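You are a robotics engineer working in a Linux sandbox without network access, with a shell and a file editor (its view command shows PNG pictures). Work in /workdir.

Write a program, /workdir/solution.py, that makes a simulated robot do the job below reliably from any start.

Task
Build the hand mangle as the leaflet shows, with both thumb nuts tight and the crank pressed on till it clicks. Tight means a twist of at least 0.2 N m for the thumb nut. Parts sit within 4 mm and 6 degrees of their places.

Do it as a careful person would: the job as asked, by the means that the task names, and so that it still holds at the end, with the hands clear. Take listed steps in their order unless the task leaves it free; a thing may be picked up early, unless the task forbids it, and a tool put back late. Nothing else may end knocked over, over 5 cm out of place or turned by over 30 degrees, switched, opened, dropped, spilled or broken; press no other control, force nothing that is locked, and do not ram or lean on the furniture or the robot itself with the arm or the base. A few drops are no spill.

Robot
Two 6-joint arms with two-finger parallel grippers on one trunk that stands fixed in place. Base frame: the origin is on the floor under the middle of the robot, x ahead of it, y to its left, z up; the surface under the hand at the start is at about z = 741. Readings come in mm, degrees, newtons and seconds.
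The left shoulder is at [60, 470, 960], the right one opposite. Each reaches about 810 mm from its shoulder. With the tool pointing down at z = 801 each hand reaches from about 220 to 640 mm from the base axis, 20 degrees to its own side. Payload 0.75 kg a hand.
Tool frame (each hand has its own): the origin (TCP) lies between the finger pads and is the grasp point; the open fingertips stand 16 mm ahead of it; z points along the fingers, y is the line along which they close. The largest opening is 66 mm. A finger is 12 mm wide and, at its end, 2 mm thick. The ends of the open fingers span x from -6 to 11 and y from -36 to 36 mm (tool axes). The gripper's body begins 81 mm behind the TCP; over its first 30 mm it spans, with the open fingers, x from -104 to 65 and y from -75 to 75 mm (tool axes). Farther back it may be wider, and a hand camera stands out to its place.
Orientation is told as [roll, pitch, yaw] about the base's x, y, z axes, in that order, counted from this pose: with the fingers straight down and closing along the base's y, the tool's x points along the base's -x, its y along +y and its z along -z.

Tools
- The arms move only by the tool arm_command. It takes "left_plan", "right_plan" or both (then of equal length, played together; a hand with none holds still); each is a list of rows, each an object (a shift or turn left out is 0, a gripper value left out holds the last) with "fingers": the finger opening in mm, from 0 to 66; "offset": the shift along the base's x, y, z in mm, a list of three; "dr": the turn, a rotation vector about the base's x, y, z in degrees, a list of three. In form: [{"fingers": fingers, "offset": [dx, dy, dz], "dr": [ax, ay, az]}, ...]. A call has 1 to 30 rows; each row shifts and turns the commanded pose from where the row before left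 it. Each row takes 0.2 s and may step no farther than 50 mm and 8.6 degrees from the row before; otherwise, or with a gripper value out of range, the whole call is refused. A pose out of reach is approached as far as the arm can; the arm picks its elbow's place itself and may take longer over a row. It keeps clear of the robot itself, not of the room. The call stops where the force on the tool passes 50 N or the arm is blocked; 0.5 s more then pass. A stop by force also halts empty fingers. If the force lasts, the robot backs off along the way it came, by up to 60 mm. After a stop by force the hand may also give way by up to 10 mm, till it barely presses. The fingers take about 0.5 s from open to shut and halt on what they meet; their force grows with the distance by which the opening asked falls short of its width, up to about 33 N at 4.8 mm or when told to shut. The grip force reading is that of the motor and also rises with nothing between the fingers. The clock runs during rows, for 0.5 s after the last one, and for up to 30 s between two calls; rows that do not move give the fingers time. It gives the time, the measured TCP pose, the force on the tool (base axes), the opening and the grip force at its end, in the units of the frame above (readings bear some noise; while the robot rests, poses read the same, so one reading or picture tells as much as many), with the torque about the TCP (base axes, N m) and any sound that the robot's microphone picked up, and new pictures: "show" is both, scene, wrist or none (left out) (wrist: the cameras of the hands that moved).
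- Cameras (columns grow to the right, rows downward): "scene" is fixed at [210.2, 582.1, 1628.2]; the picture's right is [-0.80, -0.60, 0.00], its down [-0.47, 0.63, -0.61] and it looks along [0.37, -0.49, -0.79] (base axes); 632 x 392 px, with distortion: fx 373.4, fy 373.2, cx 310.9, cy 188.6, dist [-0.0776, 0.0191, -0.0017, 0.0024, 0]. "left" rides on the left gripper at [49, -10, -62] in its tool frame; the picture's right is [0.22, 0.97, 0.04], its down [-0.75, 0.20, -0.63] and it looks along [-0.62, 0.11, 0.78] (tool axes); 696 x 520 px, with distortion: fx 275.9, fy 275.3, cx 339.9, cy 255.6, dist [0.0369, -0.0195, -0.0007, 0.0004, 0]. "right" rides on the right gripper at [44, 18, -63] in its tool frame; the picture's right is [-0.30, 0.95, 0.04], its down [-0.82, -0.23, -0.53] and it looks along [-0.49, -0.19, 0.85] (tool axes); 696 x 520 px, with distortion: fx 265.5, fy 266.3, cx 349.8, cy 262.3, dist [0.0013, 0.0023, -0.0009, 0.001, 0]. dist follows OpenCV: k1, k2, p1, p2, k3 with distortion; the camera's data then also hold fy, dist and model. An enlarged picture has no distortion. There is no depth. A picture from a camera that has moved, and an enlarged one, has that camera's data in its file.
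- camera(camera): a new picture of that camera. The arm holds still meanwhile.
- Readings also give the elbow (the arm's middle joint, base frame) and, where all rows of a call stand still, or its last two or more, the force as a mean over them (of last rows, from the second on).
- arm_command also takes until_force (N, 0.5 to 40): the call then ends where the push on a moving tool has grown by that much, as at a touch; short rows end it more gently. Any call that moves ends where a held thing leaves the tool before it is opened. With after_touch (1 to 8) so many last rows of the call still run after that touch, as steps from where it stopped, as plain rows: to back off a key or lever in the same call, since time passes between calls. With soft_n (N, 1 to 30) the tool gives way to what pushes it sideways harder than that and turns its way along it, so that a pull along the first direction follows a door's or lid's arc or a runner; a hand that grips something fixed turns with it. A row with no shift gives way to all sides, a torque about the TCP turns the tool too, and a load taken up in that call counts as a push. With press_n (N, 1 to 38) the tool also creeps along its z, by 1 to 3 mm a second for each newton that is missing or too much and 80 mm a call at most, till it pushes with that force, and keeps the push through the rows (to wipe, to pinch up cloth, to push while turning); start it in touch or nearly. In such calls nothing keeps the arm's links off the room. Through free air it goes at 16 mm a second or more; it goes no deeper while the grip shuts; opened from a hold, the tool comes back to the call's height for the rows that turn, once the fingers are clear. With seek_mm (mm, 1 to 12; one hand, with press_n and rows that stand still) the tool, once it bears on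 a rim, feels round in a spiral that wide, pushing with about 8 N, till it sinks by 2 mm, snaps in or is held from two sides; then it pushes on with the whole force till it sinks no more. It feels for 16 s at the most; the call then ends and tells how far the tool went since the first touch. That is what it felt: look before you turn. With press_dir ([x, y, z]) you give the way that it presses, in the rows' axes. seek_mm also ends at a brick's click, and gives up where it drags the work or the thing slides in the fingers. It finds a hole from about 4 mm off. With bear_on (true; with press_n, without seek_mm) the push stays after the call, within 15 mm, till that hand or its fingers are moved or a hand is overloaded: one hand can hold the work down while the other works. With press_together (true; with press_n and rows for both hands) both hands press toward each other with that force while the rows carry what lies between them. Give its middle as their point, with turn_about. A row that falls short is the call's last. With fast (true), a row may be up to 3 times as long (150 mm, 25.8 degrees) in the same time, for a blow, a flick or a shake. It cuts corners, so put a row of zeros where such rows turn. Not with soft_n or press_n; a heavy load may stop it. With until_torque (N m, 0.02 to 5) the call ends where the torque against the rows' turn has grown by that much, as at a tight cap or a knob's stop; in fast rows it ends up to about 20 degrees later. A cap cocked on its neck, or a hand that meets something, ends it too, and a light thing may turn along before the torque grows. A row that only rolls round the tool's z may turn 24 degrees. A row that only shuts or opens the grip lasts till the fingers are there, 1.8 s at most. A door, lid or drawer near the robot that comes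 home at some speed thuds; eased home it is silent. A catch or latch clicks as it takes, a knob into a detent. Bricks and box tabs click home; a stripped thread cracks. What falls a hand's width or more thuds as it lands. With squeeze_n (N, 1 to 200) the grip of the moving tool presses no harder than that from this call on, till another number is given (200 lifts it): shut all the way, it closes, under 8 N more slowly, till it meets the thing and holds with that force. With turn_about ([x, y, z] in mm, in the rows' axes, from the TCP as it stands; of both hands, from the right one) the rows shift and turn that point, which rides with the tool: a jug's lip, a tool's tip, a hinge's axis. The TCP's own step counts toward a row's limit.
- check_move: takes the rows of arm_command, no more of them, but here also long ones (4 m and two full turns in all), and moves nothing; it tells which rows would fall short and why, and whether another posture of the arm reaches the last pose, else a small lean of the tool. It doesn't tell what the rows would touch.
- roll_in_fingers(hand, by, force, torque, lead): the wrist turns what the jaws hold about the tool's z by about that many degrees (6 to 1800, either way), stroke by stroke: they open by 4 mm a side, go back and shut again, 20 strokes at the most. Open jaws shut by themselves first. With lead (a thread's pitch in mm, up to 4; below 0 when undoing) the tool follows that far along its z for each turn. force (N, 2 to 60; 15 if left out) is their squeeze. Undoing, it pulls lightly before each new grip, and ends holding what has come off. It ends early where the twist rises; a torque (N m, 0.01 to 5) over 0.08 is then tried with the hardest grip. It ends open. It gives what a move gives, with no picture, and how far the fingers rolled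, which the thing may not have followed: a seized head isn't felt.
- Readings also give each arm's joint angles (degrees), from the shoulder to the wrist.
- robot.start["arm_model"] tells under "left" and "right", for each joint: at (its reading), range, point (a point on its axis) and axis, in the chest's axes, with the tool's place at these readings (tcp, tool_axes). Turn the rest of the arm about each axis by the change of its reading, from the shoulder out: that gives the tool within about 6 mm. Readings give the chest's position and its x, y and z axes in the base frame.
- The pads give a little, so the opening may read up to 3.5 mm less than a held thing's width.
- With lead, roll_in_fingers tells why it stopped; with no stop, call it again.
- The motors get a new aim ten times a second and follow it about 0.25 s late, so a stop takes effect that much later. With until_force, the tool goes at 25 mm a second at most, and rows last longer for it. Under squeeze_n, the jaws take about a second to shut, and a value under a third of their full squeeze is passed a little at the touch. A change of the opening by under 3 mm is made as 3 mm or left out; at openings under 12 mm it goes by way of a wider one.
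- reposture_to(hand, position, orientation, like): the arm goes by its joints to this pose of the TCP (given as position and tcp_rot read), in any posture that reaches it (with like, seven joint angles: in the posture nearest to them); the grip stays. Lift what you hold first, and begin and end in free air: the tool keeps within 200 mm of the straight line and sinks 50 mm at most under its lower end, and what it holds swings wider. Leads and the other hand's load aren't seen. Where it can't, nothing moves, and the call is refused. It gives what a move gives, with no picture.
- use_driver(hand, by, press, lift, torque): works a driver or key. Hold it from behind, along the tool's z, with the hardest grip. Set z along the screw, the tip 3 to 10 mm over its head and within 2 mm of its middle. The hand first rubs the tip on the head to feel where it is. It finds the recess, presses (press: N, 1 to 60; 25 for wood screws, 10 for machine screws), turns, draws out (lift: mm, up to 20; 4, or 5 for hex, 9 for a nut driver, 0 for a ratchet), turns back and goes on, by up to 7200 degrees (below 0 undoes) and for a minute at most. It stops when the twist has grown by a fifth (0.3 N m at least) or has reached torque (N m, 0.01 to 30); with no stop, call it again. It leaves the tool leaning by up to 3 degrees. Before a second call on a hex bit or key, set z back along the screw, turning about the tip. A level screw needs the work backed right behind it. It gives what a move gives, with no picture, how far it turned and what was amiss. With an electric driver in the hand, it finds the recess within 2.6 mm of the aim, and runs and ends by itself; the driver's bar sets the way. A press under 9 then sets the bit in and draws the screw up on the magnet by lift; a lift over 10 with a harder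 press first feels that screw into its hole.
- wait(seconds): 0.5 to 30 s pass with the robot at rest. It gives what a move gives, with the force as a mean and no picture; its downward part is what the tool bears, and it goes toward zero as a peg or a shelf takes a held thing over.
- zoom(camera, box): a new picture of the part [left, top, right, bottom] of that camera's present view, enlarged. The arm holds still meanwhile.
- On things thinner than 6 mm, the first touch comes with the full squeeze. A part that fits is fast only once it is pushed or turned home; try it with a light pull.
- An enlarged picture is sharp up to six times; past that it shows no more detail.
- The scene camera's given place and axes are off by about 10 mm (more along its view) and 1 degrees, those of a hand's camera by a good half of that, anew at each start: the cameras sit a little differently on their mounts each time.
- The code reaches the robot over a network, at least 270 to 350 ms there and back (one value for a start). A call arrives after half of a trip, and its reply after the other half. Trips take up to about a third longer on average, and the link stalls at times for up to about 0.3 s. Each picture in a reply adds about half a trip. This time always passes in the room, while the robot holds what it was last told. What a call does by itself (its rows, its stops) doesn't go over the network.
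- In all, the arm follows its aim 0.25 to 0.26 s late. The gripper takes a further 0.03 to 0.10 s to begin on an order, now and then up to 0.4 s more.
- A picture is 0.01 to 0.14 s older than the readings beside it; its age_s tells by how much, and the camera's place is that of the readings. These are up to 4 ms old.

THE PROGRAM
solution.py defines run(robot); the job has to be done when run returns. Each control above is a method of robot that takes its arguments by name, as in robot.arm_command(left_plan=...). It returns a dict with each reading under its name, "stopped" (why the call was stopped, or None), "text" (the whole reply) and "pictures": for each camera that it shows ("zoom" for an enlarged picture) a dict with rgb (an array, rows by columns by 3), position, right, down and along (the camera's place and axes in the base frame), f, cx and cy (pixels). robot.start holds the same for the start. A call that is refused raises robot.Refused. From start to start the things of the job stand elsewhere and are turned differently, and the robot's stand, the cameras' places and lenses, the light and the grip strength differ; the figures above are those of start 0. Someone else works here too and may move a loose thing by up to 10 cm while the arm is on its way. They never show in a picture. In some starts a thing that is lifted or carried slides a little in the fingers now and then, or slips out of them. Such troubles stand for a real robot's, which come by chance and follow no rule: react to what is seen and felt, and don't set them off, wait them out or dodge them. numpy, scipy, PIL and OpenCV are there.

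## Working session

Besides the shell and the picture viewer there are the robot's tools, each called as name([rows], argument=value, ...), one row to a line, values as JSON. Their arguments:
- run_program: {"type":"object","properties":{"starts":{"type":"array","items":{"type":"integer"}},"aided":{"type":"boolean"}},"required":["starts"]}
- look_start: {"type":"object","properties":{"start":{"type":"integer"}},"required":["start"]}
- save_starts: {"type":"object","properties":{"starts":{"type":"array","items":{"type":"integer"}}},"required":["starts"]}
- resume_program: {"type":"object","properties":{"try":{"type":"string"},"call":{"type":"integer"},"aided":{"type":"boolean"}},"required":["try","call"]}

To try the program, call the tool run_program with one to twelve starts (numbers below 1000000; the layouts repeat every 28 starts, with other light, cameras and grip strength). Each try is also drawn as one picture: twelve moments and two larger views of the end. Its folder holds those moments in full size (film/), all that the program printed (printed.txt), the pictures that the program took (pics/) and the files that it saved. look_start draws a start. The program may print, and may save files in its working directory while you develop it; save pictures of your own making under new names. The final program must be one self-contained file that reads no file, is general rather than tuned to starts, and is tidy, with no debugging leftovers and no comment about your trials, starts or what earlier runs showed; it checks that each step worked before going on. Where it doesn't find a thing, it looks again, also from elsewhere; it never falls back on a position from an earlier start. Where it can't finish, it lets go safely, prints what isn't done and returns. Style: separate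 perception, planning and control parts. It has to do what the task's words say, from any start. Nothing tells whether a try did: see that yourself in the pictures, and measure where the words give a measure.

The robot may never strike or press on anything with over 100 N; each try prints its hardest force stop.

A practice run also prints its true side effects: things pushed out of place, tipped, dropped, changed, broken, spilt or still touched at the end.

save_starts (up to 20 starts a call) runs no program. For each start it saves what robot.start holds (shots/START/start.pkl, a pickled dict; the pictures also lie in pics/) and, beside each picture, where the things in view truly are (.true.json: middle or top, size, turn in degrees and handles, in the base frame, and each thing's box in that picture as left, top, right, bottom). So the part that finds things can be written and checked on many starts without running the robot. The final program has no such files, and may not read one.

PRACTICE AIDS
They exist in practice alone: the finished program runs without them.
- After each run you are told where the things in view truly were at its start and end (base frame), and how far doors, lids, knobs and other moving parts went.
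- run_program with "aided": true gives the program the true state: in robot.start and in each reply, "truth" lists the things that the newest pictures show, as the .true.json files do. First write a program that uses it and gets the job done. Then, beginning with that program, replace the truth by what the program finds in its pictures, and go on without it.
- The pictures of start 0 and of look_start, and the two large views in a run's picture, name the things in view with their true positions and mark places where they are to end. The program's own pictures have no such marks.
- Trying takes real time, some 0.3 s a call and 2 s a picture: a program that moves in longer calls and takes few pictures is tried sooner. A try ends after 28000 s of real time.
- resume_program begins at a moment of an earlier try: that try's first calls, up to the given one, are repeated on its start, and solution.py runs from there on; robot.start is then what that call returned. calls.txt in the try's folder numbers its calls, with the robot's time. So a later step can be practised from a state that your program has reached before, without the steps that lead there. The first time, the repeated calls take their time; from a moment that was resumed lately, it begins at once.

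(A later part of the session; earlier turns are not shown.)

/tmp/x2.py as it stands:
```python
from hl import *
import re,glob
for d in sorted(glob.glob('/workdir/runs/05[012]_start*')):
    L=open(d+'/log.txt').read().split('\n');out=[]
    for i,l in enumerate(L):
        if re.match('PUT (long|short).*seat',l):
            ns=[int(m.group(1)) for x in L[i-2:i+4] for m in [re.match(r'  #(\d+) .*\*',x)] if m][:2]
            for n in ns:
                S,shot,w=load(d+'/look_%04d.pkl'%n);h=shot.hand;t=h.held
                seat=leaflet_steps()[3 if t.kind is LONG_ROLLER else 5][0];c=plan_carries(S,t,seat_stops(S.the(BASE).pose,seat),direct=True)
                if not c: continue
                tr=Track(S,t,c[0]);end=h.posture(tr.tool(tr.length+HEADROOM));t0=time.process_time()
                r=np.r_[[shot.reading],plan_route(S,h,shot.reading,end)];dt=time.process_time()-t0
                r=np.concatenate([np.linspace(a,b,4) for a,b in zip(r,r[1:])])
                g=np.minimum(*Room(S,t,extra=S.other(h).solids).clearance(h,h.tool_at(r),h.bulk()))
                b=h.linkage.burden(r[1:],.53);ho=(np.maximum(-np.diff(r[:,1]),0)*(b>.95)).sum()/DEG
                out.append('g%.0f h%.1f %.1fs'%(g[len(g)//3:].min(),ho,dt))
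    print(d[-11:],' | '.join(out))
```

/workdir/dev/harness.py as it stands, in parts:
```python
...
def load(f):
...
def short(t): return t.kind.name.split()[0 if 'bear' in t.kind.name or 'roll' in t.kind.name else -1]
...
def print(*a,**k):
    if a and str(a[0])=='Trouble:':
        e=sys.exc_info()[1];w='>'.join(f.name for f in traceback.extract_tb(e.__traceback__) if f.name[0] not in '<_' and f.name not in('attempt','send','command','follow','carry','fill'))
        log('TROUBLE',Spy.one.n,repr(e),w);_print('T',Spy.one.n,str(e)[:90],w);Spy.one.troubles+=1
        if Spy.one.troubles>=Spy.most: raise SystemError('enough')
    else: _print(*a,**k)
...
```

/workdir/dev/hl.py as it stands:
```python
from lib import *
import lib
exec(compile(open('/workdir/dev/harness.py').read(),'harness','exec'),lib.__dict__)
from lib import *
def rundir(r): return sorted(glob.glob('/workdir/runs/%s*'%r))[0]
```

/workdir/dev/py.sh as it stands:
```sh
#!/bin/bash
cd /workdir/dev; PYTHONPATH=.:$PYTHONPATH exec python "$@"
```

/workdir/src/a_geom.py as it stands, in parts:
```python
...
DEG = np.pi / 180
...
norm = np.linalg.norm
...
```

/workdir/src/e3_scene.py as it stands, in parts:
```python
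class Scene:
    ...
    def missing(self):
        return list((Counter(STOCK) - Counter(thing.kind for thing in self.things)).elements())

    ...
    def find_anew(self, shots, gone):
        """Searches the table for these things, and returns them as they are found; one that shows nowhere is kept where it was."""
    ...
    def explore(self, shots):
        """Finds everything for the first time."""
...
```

```bash
cd /workdir; cat src/i_job.py; cat dev/harness.py; cat dev/x2.py
```

```text
# =============================================================================
# The job
# =============================================================================

VIEWS = {'right': [(290, -490, 1070, -140, 5, 130), (450, -560, 1100, -180, 0, 90), (350, -100, 1070, -30, 35, 170),
                   (390, -140, 1060, -10, 30, -20), (440, 0, 1040, 100, 40, 150), (560, -170, 1100, 60, 30, 140),
                   (520, -230, 1040, 110, 50, -160), (400, -270, 1050, 60, 50, -170), (340, -340, 1080, -80, 10, -170)],
         'left': [(500, 480, 1060, 110, 5, -150), (500, 140, 1040, 30, 40, 140), (380, 120, 1030, 60, 25, 170),
                  (350, 0, 1030, -30, 40, 0), (390, 130, 1050, -100, 45, -120), (480, 190, 1080, -90, 50, 170),
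                  (290, 430, 1100, -80, 50, -110)]}


@contextmanager
def noting_failure(thing, grip):
    try:
        yield
    except Trouble:
        thing.failed_grips.append(grip)
        raise


class Job:
    def __init__(self, robot):
        self.scene, self.steps, self.arms = Scene(robot.start), leaflet_steps(), {}
        for hand in self.scene.hands.values():
            self.arms[hand] = Arm(robot, self.scene, hand, self.arms.values())
        self.lost, self.searching, self.chance = True, False, np.random.default_rng(0)

    def arm_for(self, hand):
        """This hand's arm, with the other one out of its way."""
        for arm in self.arms.values():
            if arm.hand is not hand:
                arm.park()
        return self.arms[hand]

    def tour(self, hand):
        """Pictures of the whole table from a hand's camera; while a thing isn't found, from other places each time."""
        arm, pictures = self.arm_for(hand), []
        arm.park()
        arm.fingers(WIDEST)
        for view in VIEWS[hand.name]:
            varied = leaning(*view + self.searching * self.chance.uniform(-1, 1, 6) * (35, 35, 15, 20, 8, 15))
            arm.travel(varied if Linkage.slack(hand.posture(varied)) > 0.8 else leaning(*view))
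            pictures.append(arm.robot.camera(camera=hand.name)['pictures'][hand.name])
        arm.park()
        return pictures

    def close_ups(self, things):
        """Pictures of some things from nearby and from several sides."""
        for hand, arm in self.arms.items():
            for thing in () if hand.held else things:
                for view in plan_views(self.scene, hand, thing, 160 + 0.8 * thing.kind.shape.radius, 3):
                    self.arm_for(hand).travel(view)
                    yield arm.snap()

    def survey(self):
        """Finds the base, the parts and the table; later on, finds again what has moved, and takes a closer look at that."""
        scene, first, shots = self.scene, len(self.scene.things) < 2, []
        for hand in reversed(self.arms):
            if not hand.held:
                pictures = self.tour(hand)
                if first:
                    hand.align_camera(pictures)
                shots += [Shot(hand, data) for data in pictures]
        self.searching = True
        if first:
            scene.explore(shots)
        doubtful = [] if first else scene.recheck(shots)
        shots += self.close_ups(doubtful + [scene.the(board) for board in BOARDS if scene.missing()])
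        gone = [thing for thing in doubtful if thing.loose or not scene.stays(shots, thing)]
        self.searching = bool(set(gone) & set(scene.find_anew(shots, gone)) or scene.missing())
        for thing in scene.things:
            thing.missed = False
        self.lost = False

    def carry(self, thing, *demands):
        """Takes a part and puts it down again, as the first carry of its plan says; returns False if there is no plan."""
        for _ in range(7):
            carries = plan_carries(self.scene, thing, *demands)
            if not carries:
                break
            arm = self.arm_for(carries[0].hand)
            with noting_failure(thing, carries[0].grip):
                if not thing.holder:
                    pick(arm, thing, carries[0])
                elif carries[0].stop.giver:
                    hand_over(arm, self.arms[carries[1].hand], thing, *carries[:2])
                else:
                    put(arm, thing, carries[0])
                    return True
        if carries or thing.holder:
            raise Trouble(f'no hand gets a useful hold of the {thing.kind.name}')
        return False

    def pairs(self):
        """The empty seats in their order, each with the part that is to go there, or None."""
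        pairs = []
        for step in self.steps:
            seats = [seat for seat in step if not self.scene.part_in(seat)]
            parts = [thing for thing in self.scene.things if thing.kind is step[0].kind and thing.loose]
            pairs += zip(seats, sorted(parts, key=lambda thing: (not thing.holder, -thing.middle[1])) + [None, None])
        return pairs

    def lay_out(self, site, blocking=(), lanes=()):
        """Moves the blocking parts out of some lanes, and those that the mangle would wall in if it were built on this site.

        Returns whether any has been moved.
        """
        scene, pairs, any_moved = self.scene, [pair for pair in self.pairs() if pair[1]], False
        for seat, thing in pairs:
            before = itertools.takewhile(lambda other: other is not seat, itertools.chain(*self.steps))
            built = BASE.shape.placed(site) + [solid for other in before for solid in other.kind.shape.placed(site @ other.place)]
            bare = Room(scene, *(other for other in scene.things if other.kind not in FIXTURES), extra=built)
            later = Access(scene, thing, bare).cost
            if thing in blocking or (later > 4 and later > Access(scene, thing, Room(scene, thing)).cost + 3):
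                any_moved |= self.carry(thing, seat_stops(site, seat), [*built, *lanes], bare)
        return any_moved

    def make_room(self):
        """Slides the base into good reach, by stages as long as only one hand gets at it."""
        base = self.scene.the(BASE)
        for _ in range(3):
            site, blocking = plan_base_shift(self.scene)
            if np.allclose(site, base.pose, atol=5):
                return
            self.lay_out(site, blocking, [base_lane(base.pose, site)])
            carries = plan_base_grips(self.scene, site)
            self.arm_for(carries[0].hand)
            slide_base([self.arms[carry.hand] for carry in carries], base, carries)
            if len(carries) > 1:
                return

    def draw_near(self, thing):
        """Slides a part into better reach if it could at best be taken far askew."""
        plan = Access(self.scene, thing, Room(self.scene, *self.scene.lying())).cost > 13 and plan_slide(self.scene, thing)
        if plan:
            slide(self.arm_for(plan[0]), thing, *plan[1:])

    def clear_way(self, thing):
        """Moves the parts that keep the hands from a thing; failing that, they are all planned for more daringly from now on."""
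        scene = self.scene
        access = Access(scene, thing, Room(scene, *scene.lying()))
        blocking = [other for other in scene.lying() if other is not thing and access.barred_by(other.solids)]
        lane = Solid(np.r_[access.balls[:, :3], corners(thing.middle - 50, thing.middle + 50)])
        if not (blocking and self.lay_out(scene.the(BASE).pose, blocking, [lane])):
            for part in (thing, *blocking):
                part.grace = min(part.grace + 0.7, 2)
            raise Lost(f'no hand can bring the {thing.kind.name} to its place')

    def fill(self, seat):
        """Brings a part into a seat unless there is one, and returns it."""
        for number in range(7):
            if self.scene.part_in(seat):
                return self.scene.part_in(seat)
            thing = dict(self.pairs())[seat]
            if thing is None:
                raise Lost(f"the {seat.kind.name} isn't to be seen")
            if not (number or thing.holder):
                self.draw_near(thing)
            if not self.carry(thing, seat_stops(self.scene.the(BASE).pose, seat)):
                self.clear_way(thing)
        raise Trouble(f"the {seat.kind.name} doesn't get nearer to its place")

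    def tighten(self, seat):
        nut = self.fill(seat)
        hand, stroke = plan_stroke(self.scene, nut)
        with noting_failure(nut, stroke[0]):
            screw_down(self.arm_for(hand), nut, stroke)

    def hang(self, seat):
        crank = self.fill(seat)
        for near_enough in (3.5, 3.5, 3.5, 5, 10, 10, 10):
            if abs(swing_of(crank)) < near_enough * DEG:
                return
            carry, angle = plan_swing(self.scene, crank)
            swing(self.arm_for(carry.hand), crank, carry, angle)
        raise Trouble("the crank doesn't hang down")

    def free_hands(self, wholly):
        """Lets go of all but a carried part, and of that too if asked or if it isn't seen in the fingers."""
        for hand, arm in self.arms.items():
            if hand.emptied:
                self.scene.drop(hand)
            if arm.shut and not hand.held:
                let_go(arm, min(hand.opening + 14, WIDEST))
        for hand, arm in self.arms.items():
            if hand.held and (wholly or self.scene.observe(arm.snap(), hand.held)):
                self.lost = True
                lay_aside(self.arm_for(hand))

    def attempt(self, action, *arguments, tries=12):
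        """Does something, and after a trouble puts things right and tries again; returns whether it has worked."""
        for number in range(tries):
            try:
                self.free_hands(wholly=number % 2 == 0)
                if self.lost or any(thing.missed for thing in self.scene.things):
                    self.survey()
                action(*arguments)
                return True
            except (Trouble, np.linalg.LinAlgError) as trouble:
                print('Trouble:', trouble)
                self.lost |= isinstance(trouble, Lost) or number % 4 == 3
        return False

    def build(self):
        """Goes through the leaflet's steps, as far as they can be done."""
        self.attempt(self.make_room, tries=6)
        for step in self.steps:
            self.attempt(lambda: self.lay_out(self.scene.the(BASE).pose), tries=2)
            if not all(self.attempt(self.fill, seat) for seat in step):
                return
            for seat in step:
                if seat.kind is NUT:
                    self.attempt(self.tighten, seat, tries=8)
                if seat.kind is CRANK:
                    self.attempt(self.hang, seat, tries=4)

    def stand_clear(self):
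        for action in (lambda: self.free_hands(wholly=True), *(arm.park for arm in self.arms.values())):
            try:
                action()
            except Trouble as trouble:
                print('Trouble:', trouble)

    def undone(self):
        for seat in itertools.chain(*self.steps):
            part = self.scene.part_in(seat)
            if not part or (part.kind not in (POST, CRANK) and part.misfit > 2):
                yield f"a {seat.kind.name} isn't in its place"
            elif part.kind is NUT and not part.fast:
                yield "a thumb nut isn't tight"


def run(robot):
    job = Job(robot)
    try:
        job.build()
    finally:
        job.stand_clear()
        undone = list(job.undone())
        print('Not done: ' + '; '.join(undone) if undone else 'The mangle is built.')
# executed after src in the same namespace
import pickle,time,os,sys,traceback,resource
np.set_printoptions(precision=1,suppress=True,linewidth=200)
KINDS={k.name:k for k in STOCK+[BASE,TABLE]}
CLASSES={n:c for n,c in list(globals().items()) if isinstance(c,type) and n in 'Job Arm Servo Scene Hand Thing Frame Joints Estimate Linkage Gripper Solid Shape Seat Pinch Shot Picture Fit Carry Stop Track'.split()}
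class _P(pickle.Pickler):
    def persistent_id(s,o):
        if isinstance(o,Kind): return ('k',o.name)
        if isinstance(o,type) and CLASSES.get(o.__name__) is o: return ('c',o.__name__)
        if isinstance(o,(Spy,type({}.values()))): return ('r',0)
        if isinstance(o,np.ndarray) and o.dtype==np.uint8 and o.ndim==3: return ('j',cv2.imencode('.jpg',o,[cv2.IMWRITE_JPEG_QUALITY,96,cv2.IMWRITE_JPEG_SAMPLING_FACTOR,cv2.IMWRITE_JPEG_SAMPLING_FACTOR_444])[1].tobytes())
class _U(pickle.Unpickler):
    def persistent_load(s,p):
        return KINDS[p[1]] if p[0]=='k' else CLASSES[p[1]] if p[0]=='c' else Spy.one if p[0]=='r' else cv2.imdecode(np.frombuffer(p[1],np.uint8),1)
def save(o,f):
    with open(f,'wb') as h: _P(h).dump(o)
def load(f):
    o=_U(open(f,'rb')).load();S=o.scene if isinstance(o,Job) else o[0]
    for h in S.hands.values():
        h.__dict__.setdefault('wedged',False)
        if h.joints.parent is None:
            h.joints.parent=S.estimate.add(Frame(None,shift(*h.linkage.shoulder)),errors(3,(.45,.45,0)))
            for t in S.lying(): S.estimate.loosen({t:1},t.middle,freedom(t.middle,(0,0,5)));S.ground(t)
    for t in S.things: t.__dict__.setdefault('missed',False);t.__dict__.setdefault('failed_grips',[]);t.__dict__.setdefault('origin',np.eye(4));t.__dict__.setdefault('grace',0.)
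    return o
def log(*a):
    if Spy.one: print(*a,file=Spy.one.file,flush=True)
    else: print(*a)
D6=np.r_[1,1,1,[1/DEG]*3]
def tw4(t): return '%.1f,%.1f,%.1f'%tuple(t[:3])+(' r%.1f'%(norm(t[3:])/DEG) if norm(t[3:])>.7*DEG else '')
class Spy:
    one=None;troubles=0;most=5
    def __init__(s,robot,n=0):
        s.robot,s.n,s.start,s.Refused,s.truth,s.t=robot,n,robot.start,robot.Refused,[],0;s.file=open('log.txt','w');Spy.one=s
    def __getattr__(s,name):
        def call(**k):
            s.n+=1;r=getattr(s.robot,name)(**k);s.t=r.get('time_s',s.t)
            with open('calls.pkl','ab') as f: pickle.dump((s.n,name,k,{a:b if a!='pictures' else {c:{x:y for x,y in d.items() if x!='rgb'} for c,d in b.items()} for a,b in r.items()}),f)
            if r.get('pictures'): s.truth=r.get('truth') or []
            if 'time_s' in r:
                for h in ('left','right'):
                    if h+'_plan' in k or k.get('hand')==h:
                        rows=k.get(h+'_plan',[]);o={a:b for a,b in k.items() if '_plan' not in a}
                        snd={a:b for a,b in r.items() if not a.startswith(('left','right','chest')) and a not in('text','time_s','truth','pictures','stops so far') and b and not a.startswith('stopped ')}
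                        log('  #%d %s%d'%(s.n,h[0].upper(),len(rows)),'z%.0f'%r[h+'_position'][2],'F%.0f'%r[h+'_ft_force'][2],'w%.1f'%r[h+'_gripper_width'] if any('fingers' in x for x in rows) else '',o or '',snd or '',r['text'][:300] if name!='arm_command' else '')
            return r
        return call
def short(t): return t.kind.name.split()[0 if 'bear' in t.kind.name or 'roll' in t.kind.name else -1]
def truth_err(S,t):
    L=[x for x in (Spy.one.truth if Spy.one else []) if x['name'].endswith(t.kind.name) and 'centre' in x]
    if not L: return ''
    x=min(L,key=lambda x:norm(t.middle-x['centre']));e=t.middle-x['centre']
    return 'e(%.0f,%.0f,%.0f)'%tuple(e) if norm(e)<40 else 'e?'
def patch(cls,name):
    def deco(f):
        old=getattr(cls,name) if isinstance(cls,type) else globals()[name]
        new=lambda *a,**k:f(old,*a,**k)
        setattr(cls,name,new) if isinstance(cls,type) else globals().__setitem__(name,new)
    return deco
_fits=[];_notes=[]
@patch(None,'fit_pose')
def _(old,*a,**k):
    f=old(*a,**k);_fits.append(f);del _fits[:-3];return f
@patch(Scene,'refit')
def _(old,S,shot,t,*a,**k):
    del _fits[:];before=inverse(shot.hand.tool_at(shot.reading))@t.pose;v=old(S,shot,t,*a,**k)
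    if v is not None:
        tw=twist_between(before,inverse(shot.hand.tool_at(shot.reading))@t.pose,apply(before,t.kind.shape.middle))
        _notes.append((t,'%s%s %s/%d'%(short(t),'*' if t.holder else '','>'.join(dict.fromkeys('%d'%(100*f.match) for f in _fits)),_fits[0].count)+(' d%.1f,%.1f'%(norm(tw[:3]),norm(tw[3:])/DEG) if norm(tw*D6)>.8 else '')));del _notes[:-30]
    return v
@patch(Scene,'observe')
def _(old,S,shot,*wanted):
    n=Spy.one.n if Spy.one else 0
    if n: save((S,shot,wanted),'look_%04d.pkl'%n)
    del _notes[:];t=time.process_time();r=old(S,shot,*wanted)
    log('  #%d'%n,' | '.join(s+(' '+truth_err(S,th) if th in wanted[:1] else '') for th,s in _notes));return r
@patch(Arm,'push')
def _(old,arm,*tools,**k):
    old(arm,*tools,**k);log('      off',tw4(twist_between(tools[-1],arm.hand.tool.pose,tools[-1][:3,3])))
@patch(Arm,'run_up')
def _(old,arm,T,o):
    old(arm,T,o);log('      offR',tw4(twist_between(T,arm.hand.tool.pose,T[:3,3])))
@patch(Servo,'learn')
def _(old,sv,q):
    with open('calls.pkl','ab') as f: pickle.dump((Spy.one.n,'learn',dict(mass=sv.state[-1]),{}),f)
    old(sv,q)
@patch(Servo,'carry')
def _(old,sv,m):
    with open('calls.pkl','ab') as f: pickle.dump((Spy.one.n,'carry',dict(mass=m),{}),f)
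    old(sv,m)
@patch(Track,'miss')
def _(old,tr):
    m=old(tr);log('      miss %.1f h %.1f'%(m,tr.height()-tr.length),tw4(twist_between(tr.part(tr.height()),tr.thing.pose,tr.thing.pose[:3,3])));return m
for _n in ('pick','put'):
    @patch(None,_n)
    def _(old,arm,t,c,_n=_n):
        log(_n.upper(),short(t),arm.hand.name,'pinch',c.pinch.point,'skew',np.array(c.source.skew)/DEG,'lean %d/%d'%(lean_of((t.pose@c.grip)[:3,2])/DEG,lean_of((c.goal@c.grip)[:3,2])/DEG),'from',t.pose[:3,3],'to',c.goal[:3,3],'seat' if c.stop.seat else 'table','t%d'%Spy.one.t)
        r=old(arm,t,c)
        if t.seat: log('   seated',twist_between(t.kind.alike(t.seat.place,t.local),t.local,t.local[:3,3])*D6)
        return r
def checkpoint(job,label):
    save(job,'ck_%04d.pkl'%Spy.one.n);log('CK',Spy.one.n,label)
@patch(Job,'carry')
def _(old,job,t,*a,**k):
    checkpoint(job,short(t));return old(job,t,*a,**k)
_print=print
def print(*a,**k):
    if a and str(a[0])=='Trouble:':
        e=sys.exc_info()[1];w='>'.join(f.name for f in traceback.extract_tb(e.__traceback__) if f.name[0] not in '<_' and f.name not in('attempt','send','command','follow','carry','fill'))
        log('TROUBLE',Spy.one.n,repr(e),w);_print('T',Spy.one.n,str(e)[:90],w);Spy.one.troubles+=1
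        if Spy.one.troubles>=Spy.most: raise SystemError('enough')
    else: _print(*a,**k)
for _n in('survey','tighten','hang','make_room'):
    @patch(Job,_n)
    def _(old,job,*a,_n=_n):
        checkpoint(job,_n);return old(job,*a)
for _n in('explore','find_anew'):
    @patch(Scene,_n)
    def _(old,S,shots,*a,_n=_n):
        if a and not a[0] and not S.missing(): return []
        if Spy.one: save((S,shots,*a),'survey_%04d.pkl'%Spy.one.n)
        was=list(S.things);r=old(S,shots,*a)
        log('SURVEY gone',[(short(t),t.middle) for t in was if t not in S.things],'new',[(short(t),t.middle,int(t.tilt/DEG)) for t in S.things if was and t not in was],'missing',[k.name for k in Counter(STOCK)-Counter(t.kind for t in S.things)]);return r
@patch(None,'hand_over')
def _(old,a,b,t,g,k):
    log('HANDOVER',short(t),a.hand.name,g.pinch.point,k.pinch.point);old(a,b,t,g,k)
@patch(None,'swing')
def _(old,arm,cr,c,a):
    log('SWING',arm.hand.name,c.pinch.point,'%.0f by %.0f'%(swing_of(cr)/DEG,a/DEG));old(arm,cr,c,a)
@patch(None,'slide')
def _(old,arm,t,h,w):
    log('NUDGE',short(t),t.middle,(t.pose@h)[:3,3],w);old(arm,t,h,w)
@patch(None,'slide_base')
def _(old,arms,b,cs):
    f=lambda T:np.r_[T[:2,3],yaw_of(T)/DEG];log('SLIDE',len(arms),f(b.pose),f(cs[0].goal));old(arms,b,cs);log('SLID',f(b.pose))
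def harness(robot,script,ck=None):
    spy=Spy(robot,int(ck[-8:-4]) if ck else 0);job=load(ck) if ck else Job(spy)
    for a,b in zip(sum(job.steps,[]),sum(leaflet_steps(),[])): a.__dict__.update(b.__dict__)
    for a in job.arms.values(): a.pair=job.arms.values()
    try: script(job)
    except Exception: e=sys.exc_info()[1];print(repr(e),[(f.name,f.lineno) for f in traceback.extract_tb(e.__traceback__) if f.name[0] not in '<_'],traceback.extract_tb(e.__traceback__)[-1].line)
    _print(list(job.undone())[:3]);checkpoint(job,'end');print('calls',spy.n,'time',spy.t,'cpu %d'%time.process_time(),'MB',resource.getrusage(0).ru_maxrss//1024)
@patch(Track,'arrived')
def _(old,tr,*a):
    r=old(tr,*a);A=inverse(tr.anchor.pose);T=A@tr.thing.pose
    log('      arrived',r,'h %.1f'%tr.height(),twist_between(A@tr.part(0),T,apply(T,tr.thing.kind.shape.middle))*D6);return r
Spy.most=20
def script(job):
    job.build();job.stand_clear()
```

```bash
cd /workdir/dev; cat > /tmp/sc1.py <<'E'
from hl import *
import sys,time
lib.log=lambda *a:None
for r in sys.argv[1:]:
    d=rundir(r)
    for f in sorted(glob.glob(d+'/survey_*.pkl')):
        o=load(f);t=time.time()
        S=o[0]
        if len(o)==2:
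            S.things=[]
            try: S.explore(o[1])
            except Exception as e: print('ERR',repr(e))
            ck=load(d+'/ck_0036.pkl').scene
            worst=max((min([norm(t.middle-u.middle) for u in S.things if u.kind is t.kind] or [999]),t.kind.name) for t in ck.things)
            print(r,f[-15:],'missing',[k.name for k in S.missing()],'worst %.1f %s'%worst,'%.0fs'%(time.time()-t),flush=True)
        else:
            new=S.find_anew(o[1],o[2])
            print(r,f[-15:],'gone',[(short(t),t.middle) for t in o[2]],'new',[(short(t),t.middle,int(t.tilt/DEG),t in o[2]) for t in new],'missing',[k.name for k in S.missing()],'%.0fs'%(time.time()-t),flush=True)
E
(timeout 550 ./py.sh /tmp/sc1.py 062_start112 062_start113 062_start114 062_start115 062_start116 062_start117 > /tmp/o1.txt 2>&1 &  timeout 550 ./py.sh /tmp/sc1.py 062_start118 062_start120 062_start121 062_start122 062_start124  > /tmp/o2.txt 2>&1; wait); cat /tmp/o1.txt /tmp/o2.txt | cut -c1-260
```

```text
062_start112 survey_0036.pkl missing [] worst 0.6 leaflet 41s
062_start113 survey_0036.pkl missing [] worst 2.5 pressure spring 33s
062_start114 survey_0036.pkl missing [] worst 2.0 leaflet 31s
Traceback (most recent call last):
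  File "/tmp/sc1.py", line 13, in <module>
    ck=load(d+'/ck_0036.pkl').scene
       ~~~~^^^^^^^^^^^^^^^^^^
  File "harness", line 18, in load
    o=Outline(pic,sh,T,screens,900)
     ^^^^^^^^^^^^
FileNotFoundError: [Errno 2] No such file or directory: '/workdir/runs/062_start115/ck_0036.pkl'
062_start118 survey_0036.pkl missing [] worst 0.3 left board 34s
062_start120 survey_0036.pkl missing [] worst 1.9 short axle roller 32s
062_start121 survey_0036.pkl missing [] worst 0.3 long axle roller 30s
062_start122 survey_0036.pkl missing [] worst 0.4 pressure spring 38s
062_start124 survey_0036.pkl missing [] worst 0.4 crank 28s
062_start124 survey_0366.pkl gone [('red', array([313. , 518.1, 766. ]))] new [('red', array([290.7, 471.2, 766.3]), 0, False)] missing [] 1s
062_start124 survey_0372.pkl gone [('red', array([290.7, 471.3, 766.3]))] new [('red', array([290.5, 471. , 766.1]), 0, False)] missing [] 2s
```

```bash
cd /workdir/dev; sed -i "s#ck=load(d+'/ck_0036.pkl').scene#ck=load(sorted(glob.glob(d+'/ck_*.pkl'))[1]).scene#" /tmp/sc1.py; for d in ../runs/060_* ../runs/061_*; do echo $d $(ls $d | grep survey_); done; (timeout 550 ./py.sh /tmp/sc1.py 062_start115 062_start116 062_start117 > /tmp/o1.txt 2>&1 &  timeout 550 ./py.sh /tmp/sc1.py 061_start104 060_start99 > /tmp/o2.txt 2>&1; wait); cat /tmp/o1.txt /tmp/o2.txt | cut -c1-260
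```

```text
../runs/060_start100 survey_0036.pkl
../runs/060_start101 survey_0036.pkl
../runs/060_start104 survey_0036.pkl survey_0401.pkl survey_0416.pkl
../runs/060_start105 survey_0036.pkl survey_0809.pkl survey_0824.pkl
../runs/060_start106 survey_0036.pkl survey_0590.pkl survey_0597.pkl
../runs/060_start107 survey_0036.pkl survey_0140.pkl survey_0147.pkl survey_0528.pkl survey_0534.pkl survey_0922.pkl survey_0930.pkl survey_1062.pkl survey_1069.pkl
../runs/060_start109 survey_0036.pkl
../runs/060_start111 survey_0036.pkl survey_0353.pkl survey_0359.pkl survey_0402.pkl survey_0408.pkl survey_0451.pkl survey_0457.pkl survey_0500.pkl survey_0506.pkl survey_0549.pkl survey_0555.pkl survey_0598.pkl survey_0604.pkl
../runs/060_start91 survey_0036.pkl
../runs/060_start95 survey_0036.pkl survey_0433.pkl survey_0440.pkl survey_1039.pkl survey_1050.pkl
../runs/060_start98 survey_0036.pkl
../runs/060_start99 survey_0036.pkl survey_0064.pkl survey_0142.pkl survey_0156.pkl
../runs/061_start104 survey_0036.pkl
062_start115 survey_0036.pkl missing ['washer'] worst 65.5 washer 30s
062_start115 survey_0062.pkl gone [] new [('washer', array([ 460.6, -480. ,  748.5]), 0, False)] missing [] 3s
062_start116 survey_0036.pkl missing [] worst 1.7 crank 29s
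062_start117 survey_0036.pkl missing [] worst 10.8 washer 29s
061_start104 survey_0036.pkl missing [] worst 44.5 drip pan 30s
060_start99 survey_0036.pkl missing ['red bearing'] worst 284.5 red bearing 43s
060_start99 survey_0064.pkl gone [] new [('red', array([ 483.4, -593.8,  768.3]), 0, False), ('red', array([ 529.4, -313.8,  774. ]), 0, False)] missing [] 32s
060_start99 survey_0142.pkl gone [('nut', array([ 428.8, -182.1,  756.1]))] new [('nut', array([ 445.2, -133.4,  756.3]), 1, False)] missing [] 1s
060_start99 survey_0156.pkl gone [('nut', array([ 445.2, -133.5,  755.9]))] new [('nut', array([ 444.6, -133.2,  755.5]), 0, False)] missing [] 4s
```

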